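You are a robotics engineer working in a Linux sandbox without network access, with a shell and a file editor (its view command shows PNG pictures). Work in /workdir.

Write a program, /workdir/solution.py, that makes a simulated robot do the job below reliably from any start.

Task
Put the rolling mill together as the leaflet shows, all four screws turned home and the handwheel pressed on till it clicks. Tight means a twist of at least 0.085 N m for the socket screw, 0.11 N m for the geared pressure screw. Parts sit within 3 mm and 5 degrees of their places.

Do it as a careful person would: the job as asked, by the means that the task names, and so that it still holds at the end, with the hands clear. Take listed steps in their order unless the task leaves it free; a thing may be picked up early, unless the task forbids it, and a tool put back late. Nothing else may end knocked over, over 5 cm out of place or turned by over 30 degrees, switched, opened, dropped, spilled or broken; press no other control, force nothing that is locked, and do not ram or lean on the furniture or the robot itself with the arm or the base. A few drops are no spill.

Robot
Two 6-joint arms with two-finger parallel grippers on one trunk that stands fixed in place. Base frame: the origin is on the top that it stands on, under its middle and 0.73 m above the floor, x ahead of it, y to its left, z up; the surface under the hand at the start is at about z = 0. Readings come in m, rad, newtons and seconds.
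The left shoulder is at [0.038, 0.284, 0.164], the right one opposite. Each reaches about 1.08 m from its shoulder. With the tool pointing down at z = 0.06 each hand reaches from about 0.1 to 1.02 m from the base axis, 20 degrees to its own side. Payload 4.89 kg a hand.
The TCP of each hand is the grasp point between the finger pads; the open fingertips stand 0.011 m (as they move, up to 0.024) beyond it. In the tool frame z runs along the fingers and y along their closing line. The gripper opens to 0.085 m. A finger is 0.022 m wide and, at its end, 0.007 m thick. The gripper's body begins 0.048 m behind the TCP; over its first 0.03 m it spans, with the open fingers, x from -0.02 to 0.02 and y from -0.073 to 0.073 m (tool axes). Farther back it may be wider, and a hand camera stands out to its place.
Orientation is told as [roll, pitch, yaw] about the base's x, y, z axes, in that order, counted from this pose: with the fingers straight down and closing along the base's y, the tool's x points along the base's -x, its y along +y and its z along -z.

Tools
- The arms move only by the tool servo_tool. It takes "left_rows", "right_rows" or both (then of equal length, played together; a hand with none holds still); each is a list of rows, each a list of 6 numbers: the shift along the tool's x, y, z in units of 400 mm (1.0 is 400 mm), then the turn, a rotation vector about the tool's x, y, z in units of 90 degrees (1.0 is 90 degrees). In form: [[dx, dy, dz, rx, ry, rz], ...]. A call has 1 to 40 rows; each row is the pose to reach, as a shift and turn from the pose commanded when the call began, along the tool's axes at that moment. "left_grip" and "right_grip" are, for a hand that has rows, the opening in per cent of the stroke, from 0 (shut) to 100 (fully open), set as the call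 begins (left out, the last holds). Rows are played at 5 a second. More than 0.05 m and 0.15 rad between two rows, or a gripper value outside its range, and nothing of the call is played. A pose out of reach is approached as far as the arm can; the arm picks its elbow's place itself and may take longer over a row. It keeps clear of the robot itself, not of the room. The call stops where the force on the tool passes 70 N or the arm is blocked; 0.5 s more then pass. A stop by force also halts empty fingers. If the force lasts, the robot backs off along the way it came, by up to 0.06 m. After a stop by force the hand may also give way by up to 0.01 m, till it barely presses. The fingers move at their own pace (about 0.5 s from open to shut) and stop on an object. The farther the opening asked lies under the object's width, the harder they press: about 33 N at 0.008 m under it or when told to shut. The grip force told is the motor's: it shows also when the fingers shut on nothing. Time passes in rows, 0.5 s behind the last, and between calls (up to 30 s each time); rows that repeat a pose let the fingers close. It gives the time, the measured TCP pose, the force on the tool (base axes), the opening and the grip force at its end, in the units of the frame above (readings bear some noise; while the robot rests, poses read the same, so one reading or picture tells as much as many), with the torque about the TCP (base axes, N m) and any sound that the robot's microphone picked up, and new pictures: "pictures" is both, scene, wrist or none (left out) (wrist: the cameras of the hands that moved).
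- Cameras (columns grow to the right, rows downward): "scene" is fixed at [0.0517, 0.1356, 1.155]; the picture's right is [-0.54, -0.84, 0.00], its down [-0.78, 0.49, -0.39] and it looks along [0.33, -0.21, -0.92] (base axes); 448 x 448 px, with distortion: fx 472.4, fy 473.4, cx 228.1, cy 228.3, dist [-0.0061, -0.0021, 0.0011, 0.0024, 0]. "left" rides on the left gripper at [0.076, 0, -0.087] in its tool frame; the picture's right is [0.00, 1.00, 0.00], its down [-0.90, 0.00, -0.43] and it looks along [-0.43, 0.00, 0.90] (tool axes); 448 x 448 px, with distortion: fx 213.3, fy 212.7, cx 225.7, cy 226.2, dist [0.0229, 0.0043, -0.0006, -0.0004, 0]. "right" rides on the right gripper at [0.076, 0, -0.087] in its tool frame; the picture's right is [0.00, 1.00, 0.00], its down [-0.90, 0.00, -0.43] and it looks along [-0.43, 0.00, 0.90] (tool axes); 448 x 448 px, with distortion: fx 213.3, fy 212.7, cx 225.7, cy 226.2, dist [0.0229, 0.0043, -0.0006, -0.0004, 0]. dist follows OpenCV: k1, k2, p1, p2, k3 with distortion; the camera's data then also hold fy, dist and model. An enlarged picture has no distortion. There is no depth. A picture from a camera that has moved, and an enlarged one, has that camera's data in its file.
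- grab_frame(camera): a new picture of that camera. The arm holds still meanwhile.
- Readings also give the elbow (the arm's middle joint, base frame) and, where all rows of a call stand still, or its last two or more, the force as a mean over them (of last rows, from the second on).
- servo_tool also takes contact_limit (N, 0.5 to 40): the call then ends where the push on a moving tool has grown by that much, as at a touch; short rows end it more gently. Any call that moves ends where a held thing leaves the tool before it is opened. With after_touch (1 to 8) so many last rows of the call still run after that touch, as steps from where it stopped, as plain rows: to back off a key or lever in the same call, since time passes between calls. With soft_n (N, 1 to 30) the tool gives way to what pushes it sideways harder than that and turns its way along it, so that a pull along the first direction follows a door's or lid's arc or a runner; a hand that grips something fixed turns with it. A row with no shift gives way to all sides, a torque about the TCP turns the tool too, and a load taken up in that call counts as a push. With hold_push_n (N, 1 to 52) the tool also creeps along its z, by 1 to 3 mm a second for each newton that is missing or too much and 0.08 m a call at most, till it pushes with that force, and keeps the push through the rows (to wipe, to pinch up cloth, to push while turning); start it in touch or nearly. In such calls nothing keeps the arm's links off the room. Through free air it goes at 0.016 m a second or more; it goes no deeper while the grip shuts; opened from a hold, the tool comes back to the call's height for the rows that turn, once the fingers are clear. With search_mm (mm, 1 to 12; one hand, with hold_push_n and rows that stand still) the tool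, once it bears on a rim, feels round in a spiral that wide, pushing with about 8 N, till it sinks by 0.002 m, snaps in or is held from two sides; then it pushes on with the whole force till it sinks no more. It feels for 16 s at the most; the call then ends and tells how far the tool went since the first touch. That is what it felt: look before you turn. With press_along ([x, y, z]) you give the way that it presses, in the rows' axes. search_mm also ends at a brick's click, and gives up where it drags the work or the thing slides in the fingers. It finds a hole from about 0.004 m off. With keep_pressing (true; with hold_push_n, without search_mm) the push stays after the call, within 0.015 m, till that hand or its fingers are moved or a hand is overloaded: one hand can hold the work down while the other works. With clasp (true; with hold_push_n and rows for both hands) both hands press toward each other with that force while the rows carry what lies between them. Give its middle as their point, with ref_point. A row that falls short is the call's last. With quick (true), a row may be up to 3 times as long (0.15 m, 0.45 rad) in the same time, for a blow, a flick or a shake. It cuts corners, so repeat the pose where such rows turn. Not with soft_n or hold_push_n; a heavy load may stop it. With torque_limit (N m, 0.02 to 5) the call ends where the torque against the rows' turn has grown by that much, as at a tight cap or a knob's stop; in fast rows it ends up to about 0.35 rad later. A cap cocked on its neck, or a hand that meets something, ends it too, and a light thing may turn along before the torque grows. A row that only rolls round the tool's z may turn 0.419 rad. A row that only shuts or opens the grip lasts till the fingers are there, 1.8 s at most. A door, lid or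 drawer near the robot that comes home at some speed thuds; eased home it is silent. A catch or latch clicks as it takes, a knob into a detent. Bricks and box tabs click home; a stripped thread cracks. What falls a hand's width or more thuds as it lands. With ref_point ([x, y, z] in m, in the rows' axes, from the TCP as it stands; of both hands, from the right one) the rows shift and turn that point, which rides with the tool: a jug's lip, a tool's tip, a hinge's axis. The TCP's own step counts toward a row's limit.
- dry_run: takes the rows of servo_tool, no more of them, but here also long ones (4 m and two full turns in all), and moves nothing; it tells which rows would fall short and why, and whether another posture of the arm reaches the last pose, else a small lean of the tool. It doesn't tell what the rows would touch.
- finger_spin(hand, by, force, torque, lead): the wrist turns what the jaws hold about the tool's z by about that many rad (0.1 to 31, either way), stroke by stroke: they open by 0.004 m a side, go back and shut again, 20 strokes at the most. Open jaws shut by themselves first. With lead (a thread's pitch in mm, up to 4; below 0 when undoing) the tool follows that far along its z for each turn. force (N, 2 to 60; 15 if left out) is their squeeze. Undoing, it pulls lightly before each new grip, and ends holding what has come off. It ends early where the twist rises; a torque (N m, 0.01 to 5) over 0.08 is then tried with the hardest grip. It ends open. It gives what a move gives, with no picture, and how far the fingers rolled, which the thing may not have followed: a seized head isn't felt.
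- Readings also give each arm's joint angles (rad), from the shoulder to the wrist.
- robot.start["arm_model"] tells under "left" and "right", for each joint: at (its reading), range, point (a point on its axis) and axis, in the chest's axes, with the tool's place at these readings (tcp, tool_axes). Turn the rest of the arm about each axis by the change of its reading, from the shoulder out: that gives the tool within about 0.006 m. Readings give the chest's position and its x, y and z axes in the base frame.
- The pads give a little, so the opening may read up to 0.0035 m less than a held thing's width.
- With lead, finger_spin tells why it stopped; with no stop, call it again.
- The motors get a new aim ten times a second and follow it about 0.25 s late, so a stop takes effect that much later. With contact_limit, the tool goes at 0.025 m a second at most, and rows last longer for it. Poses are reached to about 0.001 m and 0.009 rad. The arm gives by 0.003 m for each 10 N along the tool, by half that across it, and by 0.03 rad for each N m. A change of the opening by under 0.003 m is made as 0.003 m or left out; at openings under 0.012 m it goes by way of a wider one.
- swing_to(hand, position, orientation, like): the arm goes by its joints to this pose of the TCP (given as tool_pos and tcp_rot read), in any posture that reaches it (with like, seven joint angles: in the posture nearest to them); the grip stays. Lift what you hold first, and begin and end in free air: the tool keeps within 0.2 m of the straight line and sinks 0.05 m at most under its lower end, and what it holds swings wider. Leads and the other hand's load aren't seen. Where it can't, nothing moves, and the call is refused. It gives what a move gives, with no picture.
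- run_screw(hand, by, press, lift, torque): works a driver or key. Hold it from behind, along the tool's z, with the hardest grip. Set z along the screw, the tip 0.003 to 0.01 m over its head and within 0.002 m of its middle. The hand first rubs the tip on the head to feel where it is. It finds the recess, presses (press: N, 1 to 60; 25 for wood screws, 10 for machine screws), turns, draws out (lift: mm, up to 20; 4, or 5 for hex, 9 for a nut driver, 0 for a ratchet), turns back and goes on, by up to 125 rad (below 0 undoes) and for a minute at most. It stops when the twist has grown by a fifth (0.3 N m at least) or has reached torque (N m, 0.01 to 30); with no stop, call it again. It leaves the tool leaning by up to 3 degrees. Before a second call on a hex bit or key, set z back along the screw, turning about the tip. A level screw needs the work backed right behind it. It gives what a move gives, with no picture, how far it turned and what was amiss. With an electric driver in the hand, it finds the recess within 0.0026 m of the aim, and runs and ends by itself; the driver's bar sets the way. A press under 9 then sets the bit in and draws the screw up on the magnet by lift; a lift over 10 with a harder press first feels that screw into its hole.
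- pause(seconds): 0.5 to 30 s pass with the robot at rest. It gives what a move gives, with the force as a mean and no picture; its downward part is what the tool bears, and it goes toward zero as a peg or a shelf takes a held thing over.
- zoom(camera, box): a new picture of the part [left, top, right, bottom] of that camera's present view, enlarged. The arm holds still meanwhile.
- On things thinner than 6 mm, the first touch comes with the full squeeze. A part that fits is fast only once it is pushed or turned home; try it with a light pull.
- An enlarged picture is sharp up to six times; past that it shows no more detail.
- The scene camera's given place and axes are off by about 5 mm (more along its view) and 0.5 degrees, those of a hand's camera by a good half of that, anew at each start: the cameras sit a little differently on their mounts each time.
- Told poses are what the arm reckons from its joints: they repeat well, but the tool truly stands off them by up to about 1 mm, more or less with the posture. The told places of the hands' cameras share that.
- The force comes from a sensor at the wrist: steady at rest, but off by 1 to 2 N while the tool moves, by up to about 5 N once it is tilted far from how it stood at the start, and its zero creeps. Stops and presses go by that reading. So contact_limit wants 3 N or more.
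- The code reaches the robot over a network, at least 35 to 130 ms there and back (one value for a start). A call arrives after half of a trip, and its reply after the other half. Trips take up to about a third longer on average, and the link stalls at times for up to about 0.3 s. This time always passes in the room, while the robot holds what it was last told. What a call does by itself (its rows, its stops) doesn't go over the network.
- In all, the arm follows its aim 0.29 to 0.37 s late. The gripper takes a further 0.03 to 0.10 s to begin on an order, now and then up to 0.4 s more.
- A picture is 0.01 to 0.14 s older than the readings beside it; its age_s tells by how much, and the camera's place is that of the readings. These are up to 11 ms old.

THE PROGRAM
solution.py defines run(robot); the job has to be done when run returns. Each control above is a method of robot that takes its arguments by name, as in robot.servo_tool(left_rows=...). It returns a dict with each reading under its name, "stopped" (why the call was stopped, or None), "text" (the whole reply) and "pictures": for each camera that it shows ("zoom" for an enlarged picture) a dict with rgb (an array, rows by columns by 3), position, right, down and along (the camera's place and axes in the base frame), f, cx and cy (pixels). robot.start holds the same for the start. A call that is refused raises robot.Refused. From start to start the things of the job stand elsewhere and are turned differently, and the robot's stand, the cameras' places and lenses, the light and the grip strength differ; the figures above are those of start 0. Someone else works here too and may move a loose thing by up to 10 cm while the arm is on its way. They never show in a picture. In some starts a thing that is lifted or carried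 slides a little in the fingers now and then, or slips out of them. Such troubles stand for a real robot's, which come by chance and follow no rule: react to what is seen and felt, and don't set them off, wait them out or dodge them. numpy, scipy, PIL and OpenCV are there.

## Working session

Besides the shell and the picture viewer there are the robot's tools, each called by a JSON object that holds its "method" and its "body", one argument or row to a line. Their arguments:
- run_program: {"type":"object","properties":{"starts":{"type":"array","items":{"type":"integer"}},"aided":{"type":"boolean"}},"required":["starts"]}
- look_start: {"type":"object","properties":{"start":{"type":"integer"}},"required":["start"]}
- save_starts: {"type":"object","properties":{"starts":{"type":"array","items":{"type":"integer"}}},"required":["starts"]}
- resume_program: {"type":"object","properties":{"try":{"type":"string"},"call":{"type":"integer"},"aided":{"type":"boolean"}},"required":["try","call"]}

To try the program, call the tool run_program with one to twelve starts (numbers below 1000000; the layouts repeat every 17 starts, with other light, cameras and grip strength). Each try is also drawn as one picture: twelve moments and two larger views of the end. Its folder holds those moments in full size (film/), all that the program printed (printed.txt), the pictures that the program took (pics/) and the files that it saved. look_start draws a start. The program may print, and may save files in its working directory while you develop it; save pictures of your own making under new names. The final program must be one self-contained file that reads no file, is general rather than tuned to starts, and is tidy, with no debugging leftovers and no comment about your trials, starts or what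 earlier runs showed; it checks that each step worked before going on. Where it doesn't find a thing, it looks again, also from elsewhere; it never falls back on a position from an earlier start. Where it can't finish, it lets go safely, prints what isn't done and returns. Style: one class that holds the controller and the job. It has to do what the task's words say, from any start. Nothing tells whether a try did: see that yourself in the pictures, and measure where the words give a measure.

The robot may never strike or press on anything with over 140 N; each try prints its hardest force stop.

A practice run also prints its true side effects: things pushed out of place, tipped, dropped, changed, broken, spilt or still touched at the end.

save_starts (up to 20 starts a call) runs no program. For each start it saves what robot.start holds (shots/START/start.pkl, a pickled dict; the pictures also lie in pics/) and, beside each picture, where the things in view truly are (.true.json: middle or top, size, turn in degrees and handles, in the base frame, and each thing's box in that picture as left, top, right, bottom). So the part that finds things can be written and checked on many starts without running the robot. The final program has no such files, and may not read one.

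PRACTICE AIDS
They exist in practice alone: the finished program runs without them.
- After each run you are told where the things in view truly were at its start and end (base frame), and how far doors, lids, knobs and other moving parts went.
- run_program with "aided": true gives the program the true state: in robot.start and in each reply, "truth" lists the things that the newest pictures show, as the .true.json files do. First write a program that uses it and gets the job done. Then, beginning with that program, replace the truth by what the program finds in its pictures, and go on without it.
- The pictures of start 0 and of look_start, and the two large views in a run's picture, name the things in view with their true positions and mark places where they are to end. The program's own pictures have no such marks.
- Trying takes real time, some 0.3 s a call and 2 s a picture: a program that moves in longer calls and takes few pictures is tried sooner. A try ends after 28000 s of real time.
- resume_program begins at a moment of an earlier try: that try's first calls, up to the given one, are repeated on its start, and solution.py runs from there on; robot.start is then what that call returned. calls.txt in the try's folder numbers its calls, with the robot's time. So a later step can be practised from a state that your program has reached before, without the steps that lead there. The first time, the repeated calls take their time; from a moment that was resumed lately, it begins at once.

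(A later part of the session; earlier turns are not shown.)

```bash
cd /workdir; ls; ls src tools runs v; cat src/10_geom.py
```

```text
pics
runs
shots
solution.py
src
start0
tools
v
runs:
002_start13
003_start0
004_start0
005_start0
006_start1
006_start11
006_start2
006_start4
007_start0

src:
10_geom.py

tools:
__pycache__
base0.py
kin.py
meas.py
mont.py
showlog.py

v:
X0left.pkl
X0right.pkl
a.png
b.png
c.png
d.png
import itertools
from types import SimpleNamespace as Record

import cv2
import numpy as np
from scipy.spatial.transform import Rotation

MM = 0.001
PI = np.pi
inv = np.linalg.inv
norm = np.linalg.norm


# ---------------------------------------------------------------- poses

def shift(x=0.0, y=0.0, z=0.0):
    pose = np.eye(4)
    pose[:3, 3] = x, y, z
    return pose


def twist(six):
    """Pose from a shift and a rotation vector."""
    pose = shift(*six[:3])
    pose[:3, :3] = cv2.Rodrigues(np.array(six[3:], float))[0]
    return pose


def untwist(pose):
    return np.r_[pose[:3, 3], Rotation.from_matrix(pose[:3, :3]).as_rotvec()]


def turn(axis, angle):
    six = np.zeros(6)
    six[3 + "xyz".index(axis)] = angle
    return twist(six)


def apply(pose, points):
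    return np.asarray(points, float) @ pose[:3, :3].T + pose[:3, 3]


def heading(pose):
    return np.arctan2(pose[1, 0], pose[0, 0])


def wrap(angle, period=2 * PI):
    return (angle + period / 2) % period - period / 2


DOWN = np.diag([-1.0, 1.0, -1.0, 1.0])


# ---------------------------------------------------------------- solids (sizes in mm)

def circle(radius, x=0.0, y=0.0, n=28):
    a = np.arange(n) * 2 * PI / n
    return np.c_[x + radius * np.cos(a), y + radius * np.sin(a)]


def cog(teeth, root, tip, root_width, tip_width):
    """Outline of a spur gear with one tooth on the x axis."""
    tooth = np.array([root - 0.5j * root_width, tip - 0.5j * tip_width,
                      tip + 0.5j * tip_width, root + 0.5j * root_width])
    points = np.concatenate([tooth * np.exp(2j * PI * k / teeth) for k in range(teeth)])
    return np.c_[points.real, points.imag]


def prism(outline, z0, z1, tone, pose=np.eye(4), holes=()):
    """A counter-clockwise outline drawn out along z."""
    loops = [np.array(outline, float) * MM] + [np.array(h, float)[::-1] * MM for h in holes]
    return Record(loops=loops, z0=z0 * MM, z1=z1 * MM, tone=tone, pose=pose, back=inv(pose),
                  a=np.vstack(loops), b=np.vstack([np.roll(v, -1, 0) for v in loops]))


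def box(x0, x1, y0, y1, z0, z1, tone, pose=np.eye(4), holes=()):
    x0, x1, y0, y1 = *sorted((x0, x1)), *sorted((y0, y1))
    return prism([(x0, y0), (x1, y0), (x1, y1), (x0, y1)], z0, z1, tone, pose, holes)


def rod(radius, z0, z1, tone, pose=np.eye(4), x=0.0, y=0.0, holes=()):
    return prism(circle(radius, x, y), z0, z1, tone, pose, holes)


def within(solid, xy):
    """Which of the points lie inside the solid's outline."""
    a, b = solid.a, solid.b
    x, y = xy[:, :1], xy[:, 1:2]
    straddles = (a[:, 1] > y) != (b[:, 1] > y)
    slope = (b[:, 0] - a[:, 0]) / (b[:, 1] - a[:, 1] + 1e-15)
    return (straddles & (x < a[:, 0] + (y - a[:, 1]) * slope)).sum(1) % 2 == 1


def hidden(solids, points, eye):
    """Which of the points have a solid between them and the eye."""
    blocked = np.zeros(len(points), bool)
    for solid in solids:
        p = apply(solid.back, points)
        ray = apply(solid.back, eye) - p
        low = np.r_[solid.a.min(0), solid.z0]
        high = np.r_[solid.a.max(0), solid.z1]
        ta, tb = (low - p) / (ray + 1e-15), (high - p) / (ray + 1e-15)
        t0, t1 = np.minimum(ta, tb).max(1).clip(0), np.maximum(ta, tb).min(1).clip(None, 1)
        near = np.flatnonzero((t0 < t1) & ~blocked)
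        if len(solid.a) > 4 and len(near):
            s = p[near, :2] + t0[near, None] * ray[near, :2]
            d = (t1 - t0)[near, None] * ray[near, :2]
            e = solid.b - solid.a
            wx, wy = solid.a[:, 0] - s[:, :1], solid.a[:, 1] - s[:, 1:]
            det = d[:, :1] * e[:, 1] - d[:, 1:] * e[:, 0] + 1e-18
            u, v = (wx * e[:, 1] - wy * e[:, 0]) / det, (wx * d[:, 1:] - wy * d[:, :1]) / det
            crosses = ((u >= 0) & (u <= 1) & (v >= 0) & (v <= 1)).any(1)
            near = near[crosses | within(solid, s + d / 2)]
        blocked[near] = True
    return blocked


def edges_of(solids):
    """Rows of start, end, the two faces' normals and whether the edge is sharp."""
    rows = []
    for solid in solids:
        for loop in solid.loops:
            n = len(loop)
            along = np.roll(loop, -1, 0) - loop
            side = np.c_[along[:, 1], -along[:, 0], np.zeros(n)] / norm(along, axis=1)[:, None]
            before, up = np.roll(side, 1, 0), np.tile([0.0, 0.0, 1.0], (n, 1))
            low, high = np.c_[loop, np.full(n, solid.z0)], np.c_[loop, np.full(n, solid.z1)]
            for a, b, n1, n2 in ((high, np.roll(high, -1, 0), side, up), (low, np.roll(low, -1, 0), side, -up),
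                                 (low, high, side, before)):
                axes = solid.pose[:3, :3].T
                rows.append(np.c_[apply(solid.pose, a), apply(solid.pose, b), n1 @ axes, n2 @ axes,
                                  (n1 * n2).sum(1) < 0.9])
    return np.vstack(rows)


def model(solids, spacing):
    """Solids with points spread along those of their edges that can show."""
    edges = edges_of(solids)
    length = norm(edges[:, 3:6] - edges[:, :3], axis=1)
    count = np.maximum(1, np.round(length / (spacing * MM))).astype(int)
    index = np.repeat(np.arange(len(edges)), count)
    part = np.concatenate([(np.arange(n) + 0.5) / n for n in count])
    e = edges[index]
    points = e[:, :3] + (e[:, 3:6] - e[:, :3]) * part[:, None]
    keep = np.ones(len(e), bool)
    for solid in solids:
        for out, back in ((e[:, 6:9], e[:, 9:12]), (e[:, 9:12], e[:, 6:9])):
            p = apply(solid.back, points + (out - back * 0.5 * e[:, 12:]) * 0.1 * MM)
            covered = (p[:, 2] > solid.z0) & (p[:, 2] < solid.z1) & within(solid, p[:, :2])
            p = apply(solid.back, points + (out + back) * 0.1 * MM)
            buried = (p[:, 2] > solid.z0) & (p[:, 2] < solid.z1) & within(solid, p[:, :2])
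            p = apply(solid.back, points + (out - back) * 0.1 * MM)
            flush = (p[:, 2] > solid.z0) & (p[:, 2] < solid.z1) & within(solid, p[:, :2])
            keep &= ~(buried | (covered & flush & (e[:, 12] > 0)))
    e, index = e[keep], index[keep]
    return Record(solids=solids, points=points[keep], along=(e[:, 3:6] - e[:, :3]) / length[index, None],
                  n1=e[:, 6:9], n2=e[:, 9:12], sharp=e[:, 12] > 0, index=index, part=part[keep],
                  size=np.minimum(length[index] / count[index] / (spacing * MM), 1.0))


# ---------------------------------------------------------------- pictures

def picture(raw):
    told = shift(*raw["position"])
    axes = np.column_stack([raw["right"], raw["down"], raw["along"]])
    told[:3, :3] = Rotation.from_matrix(axes).as_matrix()
    rgb = np.ascontiguousarray(raw["rgb"])
    tones = cv2.GaussianBlur(np.log(rgb.astype(np.float32) + 25.0), (0, 0), 0.7)
    return Record(rgb=rgb, tones=tones, told=told, pose=told, f=raw["f"], centre=np.array([raw["cx"], raw["cy"]]),
                  covers=[], free=None)


def project(pic, points, pose=None):
    p = apply(inv(pic.pose if pose is None else pose), points)
    return pic.centre + pic.f * p[..., :2] / np.maximum(p[..., 2:], 1e-3)


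def sample(image, xy):
    flat = xy.reshape(-1, xy.shape[-2] if xy.ndim > 2 else 1, 2).astype(np.float32)
    values = cv2.remap(image, flat[..., 0], flat[..., 1], cv2.INTER_LINEAR, borderMode=cv2.BORDER_REPLICATE)
    return values.reshape(xy.shape[:-1] + image.shape[2:])


def showing(shape, pose, pic):
    """Indices of the model's edge points that the picture shows."""
    eye = apply(inv(pose), pic.pose[:3, 3])
    ray = eye - shape.points
    f1, f2 = (ray * shape.n1).sum(1) > 0, (ray * shape.n2).sum(1) > 0
    world = apply(pose, shape.points)
    xy = project(pic, world)
    inside = (xy > 3).all(1) & (xy < np.array(pic.rgb.shape[1::-1]) - 4).all(1) & (world[:, 2] > -3 * MM)
    seen = np.flatnonzero(np.where(shape.sharp, f1 | f2, f1 != f2) & inside)
    if pic.free is not None:
        seen = seen[pic.free[xy[seen, 1].astype(int), xy[seen, 0].astype(int)]]
    lifted = shape.points[seen] + (shape.n1 + shape.n2)[seen] * 0.06 * MM
    keep = ~hidden(shape.solids, lifted, eye)
    for solids, place in pic.covers:
        keep &= ~hidden(solids, apply(inv(place) @ pose, lifted), apply(inv(place), pic.pose[:3, 3]))
    return seen[keep]


def edge_marks(shape, pose, pic, reach):
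    """For each edge point in view, the picture's strongest edges across it, up to reach pixels off."""
    seen = showing(shape, pose, pic)
    if len(seen) < 4:
        return None
    world = apply(pose, shape.points[seen])
    xy = project(pic, world)
    along = project(pic, world + shape.along[seen] @ pose[:3, :3].T * MM) - xy
    length = norm(along, axis=1) + 1e-9
    along /= length[:, None]
    normal = along[:, ::-1] * [1, -1]
    steps = np.arange(-reach - 2, reach + 3)
    line = xy[:, None] + normal[:, None] * steps[:, None]
    ahead, mid, behind = (sample(pic.tones, line + along[:, None] * k) for k in (1.5, 0.0, -1.5))
    profile = (ahead + mid + behind) / 3
    across = norm(profile[:, 2:] - profile[:, :-2], axis=2) / 2
    strength = (across - norm(ahead - behind, axis=2)[:, 1:-1] / 3).clip(0)
    left, here, right = across[:, :-2], across[:, 1:-1], across[:, 2:]
    peaks = np.where((here >= left) & (here > right), strength[:, 1:-1], 0)
    offset = steps[2:-2] + ((left - right) / (2 * np.minimum(left - 2 * here + right, -1e-6))).clip(-0.5, 0.5)
    best = np.argsort(-peaks, axis=1)[:, :4]
    peaks, offset = np.take_along_axis(peaks, best, 1), np.take_along_axis(offset, best, 1)
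    return Record(pic=pic, seen=seen, xy=xy, normal=normal, offset=offset,
                  strength=peaks ** 2 / (peaks ** 2 + 0.04 ** 2) * (0.6 + 0.4 * np.tanh(peaks / 0.2)),
                  weight=shape.size[seen] * np.minimum(length / np.percentile(length, 75), 1.0))


def pull(marks, xy, spread):
    """How far each point is to move across its edge, and how much that counts."""
    gap = marks.offset - ((xy - marks.xy) * marks.normal).sum(1)[:, None]
    match = marks.strength * np.exp(-0.5 * (gap / spread) ** 2)
    total = match.sum(1)
    return (match * gap).sum(1) / (total + 1e-9), marks.weight * total / (total + 0.15)


def solve(marks, pixels, sigma, spreads, start=None):
    """Unknowns, known beforehand to within sigma, that lay pixels(unknowns) on the marked edges."""
    x = np.zeros(len(sigma)) if start is None else start.copy()
    here = pixels(x)
    slopes = [np.empty((len(m.xy), len(x))) for m in marks]
    for k, step in enumerate(np.eye(len(x)) * 1e-5):
        for slope, m, a, b in zip(slopes, marks, here, pixels(x + step)):
            slope[:, k] = ((b - a) * m.normal).sum(1) / 1e-5
    slope = np.vstack(slopes)
    for spread in spreads:
        gap, weight = map(np.concatenate, zip(*(pull(m, xy, spread) for m, xy in zip(marks, pixels(x)))))
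        weight = weight / (8 * max(spread, 1.0) ** 2)
        x += np.linalg.solve(slope.T @ (slope * weight[:, None]) + np.diag(sigma ** -2.0),
                             slope.T @ (gap * weight) - x * sigma ** -2.0)
    return x


def agreement(shape, pose, pics):
    """The share of the model's edges that the pictures bear out."""
    got = total = 0.0
    for marks in filter(None, (edge_marks(shape, pose, pic, 3) for pic in pics)):
        got += marks.weight @ (marks.strength * np.exp(-0.5 * (marks.offset / 1.3) ** 2)).max(1)
        total += marks.weight.sum()
    return got / (total + 10.0)


def fit(shape, pose, pics, sigma, reaches=(12, 6, 3), axes=np.eye(3)):
    """Pose that lays the model on the pictures; sigma bounds its shift and turn along the given axes."""
    sigma = np.array(sigma, float)
    free = sigma > 0
    pivot = shift(*apply(pose, shape.points.mean(0)))
    pivot[:3, :3] = axes
    rest = inv(pivot) @ pose

    def posed(x):
        six = np.zeros(6)
        six[free] = x
        return pivot @ twist(six) @ rest

    x = np.zeros(free.sum())
    for reach in reaches:
        marks = list(filter(None, (edge_marks(shape, posed(x), pic, reach) for pic in pics)))
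        if not marks:
            break
        x = solve(marks, lambda v: [project(m.pic, apply(posed(v), shape.points[m.seen])) for m in marks],
                  sigma[free], np.geomspace(reach / 1.7, max(reach / 4, 0.9), 6), x)
    return posed(x)
```

```bash
cd /workdir; cat tools/kin.py; cat tools/meas.py; cat tools/showlog.py; cat tools/mont.py; cat solution.py
```

```text
import numpy as np
from scipy.spatial.transform import Rotation as Rot
DOWN=np.diag([-1.,1,-1])
def T(R=None,p=(0,0,0)):
    M=np.eye(4); M[:3,3]=p
    if R is not None: M[:3,:3]=R
    return M
def rot(axis,a): return T(Rot.from_euler(axis,a).as_matrix())
def tr(x=0,y=0,z=0): return T(None,(x,y,z))
inv=np.linalg.inv
MIR=np.diag([1.,-1,1,1])
BASE=np.array([0.06,0.42,0.164]); A2,A3,D4,D5,D6=0.425,0.392,0.134,0.1,0.242
LO=np.array([-2.967,-1.658,0.035,-1.152,-2.967,-3.054]); HI=np.array([2.967,1.955,2.862,4.765,2.967,3.054])
def ik(h,P):
    if h=='right': P=MIR@P@MIR
    x,z=P[:3,0],P[:3,2]; d=P[:3,3]-D6*z-BASE; r=np.hypot(d[0],d[1])
    if r<D4+0.005: return None
    q0=-np.arctan2(d[1],d[0])-np.arcsin(D4/r)
    u=np.array([np.cos(q0),-np.sin(q0),0]); n=np.array([np.sin(q0),np.cos(q0),0])
    a=np.cross(z,n); s=np.linalg.norm(a)
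    if s<0.05: return None
    a/=s; w=d-D5*a; rho,ze=w@u,w[2]
    c=(rho**2+ze**2-A2**2-A3**2)/(2*A2*A3)
    if abs(c)>1: return None
    q2=np.arccos(c); q1=np.arctan2(rho,ze)-np.arctan2(A3*np.sin(q2),A2+A3*c)
    q3=q1+q2+np.pi/2-np.arctan2(a@u,a[2]); q3=(q3-LO[3])%(2*np.pi)+LO[3]
    return np.array([q0,q1,q2,q3,np.arccos(-z@n),np.arctan2(np.cross(-a,x)@-z,-a@x)])
def fk(h,q):
    u=np.array([np.cos(q[0]),-np.sin(q[0]),0]); n=np.array([np.sin(q[0]),np.cos(q[0]),0]); up=np.array([0,0,1.])
    dr=lambda t: np.sin(t)*u+np.cos(t)*up
    a=dr(q[1]+q[2]-q[3]+np.pi/2)
    z=-np.cos(q[4])*n+np.sin(q[4])*np.cross(n,a)
    x=-np.cos(q[5])*a+np.sin(q[5])*np.cross(z,a)
    p=BASE+A2*dr(q[1])+A3*dr(q[1]+q[2])-D4*n+D5*a+D6*z
    P=T(np.column_stack([x,np.cross(z,x),z]),p)
    return MIR@P@MIR if h=='right' else P
def pose_of(st,h): return T(Rot.from_euler('xyz',st[h+'_tcp_rot']).as_matrix()@DOWN,st[h+'_tool_pos'])
def q_of(st,h): return np.delete(np.array(st[h+'_joint angles']),2)
def rv(P): return Rot.from_matrix(P[:3,:3]).as_rotvec()
class M:
    def __init__(s,robot): s.r=robot; s.st=dict(robot.start)
    def call(s,name,**kw):
        r=getattr(s.r,name)(**kw); s.st.update(r); return r
    def pose(s,h): return pose_of(s.st,h)
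    def path(s,h,P):
        q0,q1=ik(h,s.pose(h)),ik(h,P)
        fine=[fk(h,q0+(q1-q0)*t) for t in np.linspace(0,1,60)]
        ds=[max(np.linalg.norm((inv(a)@b)[:3,3])/0.046,np.linalg.norm(rv(inv(a)@b))/0.14) for a,b in zip(fine,fine[1:])]
        c=np.r_[0,np.cumsum(ds)]; n=int(np.ceil(c[-1]+1e-9))
        return [fk(h,q0+(q1-q0)*t) for t in np.interp(np.linspace(0,c[-1],n+1)[1:],c,np.linspace(0,1,60))]
    def rows(s,h,path):
        I=inv(s.pose(h)); return [[float(v) for v in np.r_[(I@P)[:3,3]/0.4,rv(I@P)/(np.pi/2)]] for P in path]
    def go(s,goals,**kw):
        while True:
            paths={h:s.path(h,P) for h,P in goals.items()}; n=max(map(len,paths.values()))
            m=min(n,18)
            r=s.call('servo_tool',**{h+'_rows':s.rows(h,(p+[p[-1]]*n)[:m]) for h,p in paths.items()},**kw)
            if r['stopped']: print('STOP',r['stopped'])
            if n<=m or r['stopped']: return r
def downpose(x,y,z,yaw=0,pitch=0): return tr(x,y,z)@rot('z',yaw)@rot('y',pitch)@T(DOWN)
if __name__=='__main__':
    import pickle
    for s in range(0,17,4):
        st=pickle.load(open(f'/workdir/shots/{s}/start.pkl','rb'))
        for h in('left','right'):
            P=pose_of(st,h); q=ik(h,P); print((q-q_of(st,h)).round(3),np.abs(fk(h,q)-P).max().round(6))
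CAM=np.array([0.076,0,-0.087]); CAM_AL=np.array([-0.43,0,0.903])
def view_pose(target,dist,yaw,tilt,off=-0.35):
    ca=np.arctan2(0.43,0.903)+off
    R=(rot('z',yaw)@rot('y',-(tilt-ca)))[:3,:3]@DOWN
    c=np.array(target)-R@np.array([-np.sin(ca),0,np.cos(ca)])*dist
    return T(R,c-R@CAM)
def zoom_at(m,h,pt,rad):
    P=m.pose(h); p,R=P[:3,3],P[:3,:3]
    c=p+R@CAM; al=R@CAM_AL/np.linalg.norm(CAM_AL); ri=R[:,1]; dn=np.cross(al,ri)
    v=np.array(pt)-c; z=v@al
    u=225.7+213.3*(v@ri)/z; w=226.2+213.3*(v@dn)/z; k=213.3*rad/z
    k=int(min(224,max(20,round(k)))); u=int(np.clip(round(u),k,448-k)); w=int(np.clip(round(w),k,448-k))
    return m.r.zoom(camera=h,box=[u-k,w-k,u+k,w+k])
import sys,pickle
exec(open('/workdir/src/10_geom.py').read())
from PIL import Image
np.set_printoptions(precision=4,suppress=True,linewidth=170)
def overlay(pic,items,scale=1,label=''):
    im=cv2.resize(pic.rgb,None,fx=scale,fy=scale,interpolation=cv2.INTER_CUBIC)
    for shape,pose in items:
        s=showing(shape,pose,pic)
        for x,y in (project(pic,apply(pose,shape.points[s]))+0.5)*scale-0.5: cv2.circle(im,(int(x*16),int(y*16)),12,(255,0,255),-1,cv2.LINE_AA,4)
    cv2.putText(im,label,(4,16),0,0.5,(255,255,0),1,cv2.LINE_AA)
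    return im
def grid(ims,cols,out='/workdir/v/a.png'):
    ims=list(ims)
    while len(ims)%cols: ims.append(np.zeros_like(ims[0]))
    Image.fromarray(np.vstack([np.hstack(ims[k:k+cols]) for k in range(0,len(ims),cols)])).save(out)
def topl(pic,xy,z):
    d=pic.pose[:3,:3]@np.r_[(np.array(xy)-pic.centre)/pic.f,1]; c=pic.pose[:3,3]; return c+d*(z-c[2])/d[2]
def tri(obs):
    A=np.zeros((3,3));b=np.zeros(3)
    for pic,xy in obs:
        d=pic.pose[:3,:3]@np.r_[(np.array(xy)-pic.centre)/pic.f,1]; d/=norm(d); P=np.eye(3)-np.outer(d,d); A+=P; b+=P@pic.pose[:3,3]
    return np.linalg.solve(A,b)
def dimfit(build,dims,pose,pics,spacing,psig=(.005,.005,.0003,0,0,.05),eye=False,reaches=(16,10,6,4,3,3),fixed=(),percam=0.0003,dsig=3.):
    """fit dims (mm), pose, optionally the hand-eye correction, and small per-station shifts"""
    dims=dict(dims); keys=[k for k in dims if k not in fixed]; psig=np.array(psig,float); fr=psig>0
    X=np.eye(4); st={}; sid=[st.setdefault(tuple(p.told[:3,3].round(3)),len(st)) for p in pics]
    base=[p.pose for p in pics]
    sig=np.r_[np.full(len(keys),dsig*MM),psig[fr],[.004]*3*eye,[.007]*3*eye,np.full(3*len(st),percam)]
    x=np.zeros(len(sig))
    def un(v):
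        d=dict(dims); i=len(keys)
        for k,u in zip(keys,v): d[k]=dims[k]+u/MM
        six=np.zeros(6); six[fr]=v[i:i+fr.sum()]; i+=fr.sum()
        P=shift(*pose[:3,3])@twist(six)@shift(*-pose[:3,3])@pose
        X=twist(v[i:i+6]) if eye else np.eye(4); i+=6*eye
        S=v[i:].reshape(-1,3)
        return d,P,X,[shift(*S[s])@b@X for b,s in zip(base,sid)],S
    for reach in reaches:
        d,P,X,C,S=un(x); sh=model(build(Record(**d)),spacing)
        for p,c in zip(pics,C): p.pose=c
        ms=[(i,edge_marks(sh,P,p,reach)) for i,p in enumerate(pics)]; ms=[(i,m) for i,m in ms if m]
        def pix(v):
            d,P,X,C,S=un(v); e=edges_of(build(Record(**d)))[sh.index]; pts=apply(P,e[:,:3]+(e[:,3:6]-e[:,:3])*sh.part[:,None])
            return [project(m.pic,pts[m.seen],C[i]) for i,m in ms]
        x=solve([m for i,m in ms],pix,sig,np.geomspace(reach/1.7,max(reach/4,.9),6),x)
    d,P,X,C,S=un(x); sh=model(build(Record(**d)),spacing)
    for p,c in zip(pics,C): p.pose=c
    print({k:round(float(v),2) for k,v in d.items()}); print('pose',untwist(P),'eye',untwist(X),'agree',round(agreement(sh,P,pics),3),'station shifts mm',np.abs(S).max(0)*1000)
    return d,P,X,sh
import pickle,sys,numpy as np,cv2
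from PIL import Image
def show(log,idx,out,cols=4,scale=1):
    ims=[]
    for i in idx:
        im=log[i]['pic']['rgb'].copy()
        if scale!=1: im=cv2.resize(im,None,fx=scale,fy=scale,interpolation=cv2.INTER_CUBIC)
        cv2.putText(im,f"{i} {log[i]['name']}",(4,16),0,0.55,(255,0,255),1,cv2.LINE_AA); ims.append(im)
    while len(ims)%cols: ims.append(np.zeros_like(ims[0]))
    Image.fromarray(np.vstack([np.hstack(ims[k:k+cols]) for k in range(0,len(ims),cols)])).save(out)
if __name__=='__main__':
    log=pickle.load(open(sys.argv[1],'rb'))
    show(log,eval(sys.argv[2]),sys.argv[3],int(sys.argv[4]) if len(sys.argv)>4 else 4,float(sys.argv[5]) if len(sys.argv)>5 else 1)
import sys
from PIL import Image
def mont(files,out,cols,scale=1.0):
    ims=[Image.open(f).convert('RGB') for f in files]
    w=int(max(i.width for i in ims)*scale);h=int(max(i.height for i in ims)*scale)
    rows=(len(ims)+cols-1)//cols
    M=Image.new('RGB',(w*cols,h*rows))
    for k,i in enumerate(ims):
        M.paste(i.resize((int(i.width*scale),int(i.height*scale)),Image.LANCZOS),((k%cols)*w,(k//cols)*h))
    M.save(out)
if __name__=='__main__':
    mont(sys.argv[4:],sys.argv[1],int(sys.argv[2]),float(sys.argv[3]))
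import sys,os,time,pickle
sys.path.insert(0,'/workdir/tools')
from kin import *
def run(robot):
    m=M(robot); log=[]; pi=np.pi; f=open('out.txt','w')
    def shot(h,name,Tg,rad):
        r=zoom_at(m,h,Tg,rad)
        log.append(dict(name=name,h=h,pic=r['pictures']['zoom'],pose=m.pose(h),other=m.pose('left' if h=='right' else 'right'),w=(m.st['left_width'],m.st['right_width'])))
    def view(h,Tg,dist,yaw,tilt,shots,off=-0.35):
        P=view_pose(Tg,dist,yaw,tilt,off)
        m.go({h:P}); print(shots[0][0],np.linalg.norm(m.pose(h)[:3,3]-P[:3,3]).round(4),file=f)
        for n,t,r in shots: shot(h,n,t,r)
    A=np.array
    F=A([0.378,-0.08,0.07]); bea=A([0.157,-0.01,0.009]); gs=A([0.31,-0.074,0.021]); br=A([0.197,-0.094,0.02]); sc=A([0.224,-0.173,0.004])
    tee=A([0.397,-0.439,0.027]); hw=A([0.462,-0.292,0.053]); hk=A([0.464,-0.438,0.064]); s2=A([0.389,-0.324,0.01]); bd=A([0.38,-0.34,0.0]); g2=A([0.491,-0.154,0.021])
    m.go({'left':downpose(0.4,0.35,0.35),'right':downpose(0.5,-0.3,0.35)})
    view('right',F,0.28,0,0,[('frame',F,0.11)])
    view('right',F,0.28,pi/2,0.8,[('frame',F,0.11),('g2',g2,0.04),('gs',gs,0.04)])
    view('right',F,0.28,pi/2,0.0,[('frame',F,0.11)])
    view('right',F,0.28,pi,0.5,[('frame',F,0.11),('gs',gs,0.04),('br',br,0.07)])
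    view('right',br,0.25,pi,0.6,[('br',br,0.07),('sc',sc,0.03),('bea',bea,0.035)])
    view('right',br,0.24,pi*0.75,0,[('br',br,0.07),('br',br+[0.035,-0.01,0],0.04),('br',br+[-0.035,0.01,0],0.04),('sc',sc,0.03),('bea',bea,0.035)])
    view('right',bea,0.26,pi/2+0.3,0.8,[('bea',bea,0.035),('br',br,0.07),('sc',sc,0.03)])
    view('right',A([0,0,0.1]),0.35,pi*0.8,1.0,[('mast',A([0,0,0.12]),0.2)])
    view('right',bd,0.35,pi,0.5,[('board',bd,0.2),('rbase',A([0.06,-0.42,0.1]),0.2)])
    view('right',bd,0.33,pi/2,0.3,[('board',bd,0.2),('hw',hw,0.06),('tee',tee,0.045)])
    view('right',bd,0.35,0,0,[('board',bd,0.2),('hw',hw,0.06),('tee',tee,0.045),('g2',g2,0.04)])
    view('right',bd,0.35,-pi/2,0.6,[('board',bd,0.2),('hw',hw,0.06),('tee',tee,0.045)])
    view('right',A([0.6,-0.1,0.1]),0.4,pi/2-0.3,0.8,[('leaf',A([0.6,-0.1,0.12]),0.3)])
    view('right',A([0.6,-0.1,0.1]),0.45,0,0.3,[('leaf',A([0.6,-0.1,0.12]),0.3)])
    # the left gripper seen by the right camera
    G=A([0.4,0.12,0.2])
    m.go({'right':downpose(0.45,-0.3,0.4)})
    P=view_pose(G+[0,0,0.08],0.35,pi/2,1.45); m.go({'right':P})
    for yaw in (pi/2,0):
        m.go({'left':downpose(*G,yaw)})
        for g in (100,45,0):
            m.call('servo_tool',left_rows=[[0]*6]*3,left_grip=g)
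            shot('right','grip',G+[0,0,0.07],0.13)
            if yaw: 
                r=robot.zoom(camera='left',box=[0,0,448,448]); log.append(dict(name='own',h='left',pic=r['pictures']['zoom'],pose=m.pose('left'),w=(m.st['left_width'],m.st['right_width'])))
                shot('right','tip',G+[0,0,0.01],0.065)
        shot('right','arm',G+[0,0,0.15],0.25)
    r=robot.dry_run(left_rows=[[0,0,0.1,0,0,0],[0.9,0,0.1,0,0,0],[-3,0,0,0,0,0]]); print({k:v for k,v in r.items()})
    pickle.dump(log,open('log.pkl','wb'))
```

View /workdir/start0/pics/000_scene.png

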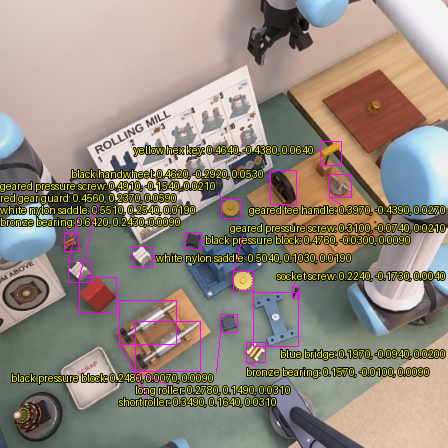

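```bash
cd /workdir; python -c "
import pickle
for r in ('005_start0','007_start0'):
    L=pickle.load(open(f'runs/{r}/log.pkl','rb')); print(r,[(i,l['name']) for i,l in enumerate(L)])
"; ls runs/003_start0/pics runs/004_start0/pics | head -40; cat shots/0/pics/000_scene.true.json | head -c 1500
```

```text
005_start0 [(0, 'frame'), (1, 'frameL'), (2, 'frameR'), (3, 'frame'), (4, 'frameL'), (5, 'frameR'), (6, 'frame'), (7, 'frameL'), (8, 'frameLb'), (9, 'frame'), (10, 'frameL'), (11, 'frameR'), (12, 'gs'), (13, 'frame'), (14, 'frameL'), (15, 'frameR'), (16, 'gs'), (17, 'sad'), (18, 'sad'), (19, 'sad'), (20, 'gg'), (21, 'gg'), (22, 'gg'), (23, 'gg'), (24, 'rol'), (25, 'lrG'), (26, 'lrE'), (27, 'srG'), (28, 'srE'), (29, 'rol'), (30, 'lrG'), (31, 'lrE'), (32, 'rol'), (33, 'lrG'), (34, 'srG'), (35, 'blk'), (36, 'gs'), (37, 'blk'), (38, 'gs'), (39, 'br'), (40, 'bea'), (41, 'bea'), (42, 'bea'), (43, 'blk'), (44, 'br'), (45, 'br'), (46, 'br'), (47, 'sc'), (48, 'board'), (49, 'tee'), (50, 'hk'), (51, 's2'), (52, 'tee'), (53, 'hk'), (54, 'hw'), (55, 's2'), (56, 'hw'), (57, 'hw'), (58, 'hw'), (59, 'hw'), (60, 'hw'), (61, 'hk'), (62, 'tee'), (63, 'leaf'), (64, 'leaf'), (65, 'leaf'), (66, 'leaf'), (67, 'leaf'), (68, 'leaf'), (69, 'leaf'), (70, 'leaf'), (71, 'leaf'), (72, 'leaf'), (73, 'leaf'), (74, 'leaf'), (75, 'leaf'), (76, 'leaf'), (77, 'leaf'), (78, 'leaf')]
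007_start0 [(0, 'frame'), (1, 'frame'), (2, 'g2'), (3, 'gs'), (4, 'frame'), (5, 'frame'), (6, 'gs'), (7, 'br'), (8, 'br'), (9, 'sc'), (10, 'bea'), (11, 'br'), (12, 'br'), (13, 'br'), (14, 'sc'), (15, 'bea'), (16, 'bea'), (17, 'br'), (18, 'sc'), (19, 'mast'), (20, 'board'), (21, 'rbase'), (22, 'board'), (23, 'hw'), (24, 'tee'), (25, 'board'), (26, 'hw'), (27, 'tee'), (28, 'g2'), (29, 'board'), (30, 'hw'), (31, 'tee'), (32, 'leaf'), (33, 'leaf'), (34, 'grip'), (35, 'own'), (36, 'tip'), (37, 'grip'), (38, 'own'), (39, 'tip'), (40, 'grip'), (41, 'own'), (42, 'tip'), (43, 'arm'), (44, 'grip'), (45, 'grip'), (46, 'grip'), (47, 'arm')]
runs/003_start0/pics:
000_left.json
000_left.png
000_right.json
000_right.png
000_scene.json
000_scene.png
002_left.json
002_left.png
003_zoom.json
003_zoom.png
005_left.json
005_left.png
006_zoom.json
006_zoom.png
009_left.json
009_left.png
010_zoom.json
010_zoom.png
012_left.json
012_left.png
013_zoom.json
013_zoom.png

runs/004_start0/pics:
000_left.json
000_left.png
000_right.json
000_right.png
000_scene.json
000_scene.png
002_zoom.json
002_zoom.png
003_zoom.json
003_zoom.png
004_zoom.json
004_zoom.png
007_zoom.json
007_zoom.png
008_zoom.json
{"time_s": 0.0, "things": [{"name": "bronze bearing", "centre": [0.157, -0.01, 0.009], "size": [0.031, 0.034, 0.018], "yaw": -71.0, "tilt": 0, "foot_top_z": [0.0, 0.018], "box": [246, 342, 265, 362]}, {"name": "bronze bearing", "centre": [0.642, 0.243, 0.009], "size": [0.031, 0.034, 0.018], "yaw": 86.0, "tilt": 0, "foot_top_z": [0.0, 0.018], "box": [64, 233, 78, 251]}, {"name": "white nylon saddle", "centre": [0.504, 0.103, 0.019], "size": [0.031, 0.034, 0.037], "yaw": -78.0, "tilt": 0, "foot_top_z": [0.0, 0.037], "box": [132, 246, 152, 267]}, {"name": "white nylon saddle", "centre": [0.551, 0.254, 0.019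], "size": [0.031, 0.034, 0.037], "yaw": 110.0, "tilt": 0, "foot_top_z": [0.0, 0.037], "box": [68, 261, 91, 282]}, {"name": "black pressure block", "centre": [0.248, 0.007, 0.009], "size": [0.031, 0.034, 0.018], "yaw": 166.0, "tilt": 0, "foot_top_z": [0.0, 0.018], "box": [220, 314, 237, 332]}, {"name": "black pressure block", "centre": [0.476, -0.03, 0.009], "size": [0.031, 0.034, 0.018], "yaw": -135.0, "tilt": 0, "foot_top_z": [0.0, 0.018], "box": [185, 232, 201, 249]}, {"name": "long roller", "centre": [0.278, 0.149, 0.031], "size": [0.036, 0.036, 0.164], "yaw": -177.0, "tilt": 90, "foot_top_z": [0.011, 0.051], "box": [135, 321, 200, 371]}, {"name": "short roller", "centre": [0.349, 0.164, 0.031], "size": [0.036, 0.036, 0.143], "yaw": -177.0, "tilt": 90, "foot_top_z": [0.011, 0.051], "box": [119, 300, 176, 344]}, {"name": "red gear guard", "centre": [0.456, 0.237, 0.059], "s
```

```bash
cd /workdir; python tools/showlog.py runs/005_start0/log.pkl "[3,9,17,21,24,36,44,48,54,57,62,63]" v/a.png 4 0.85; python tools/showlog.py runs/007_start0/log.pkl "[20,22,25,29,32,33,35,43]" v/b.png 4 0.85
```

```text
(no output)
```

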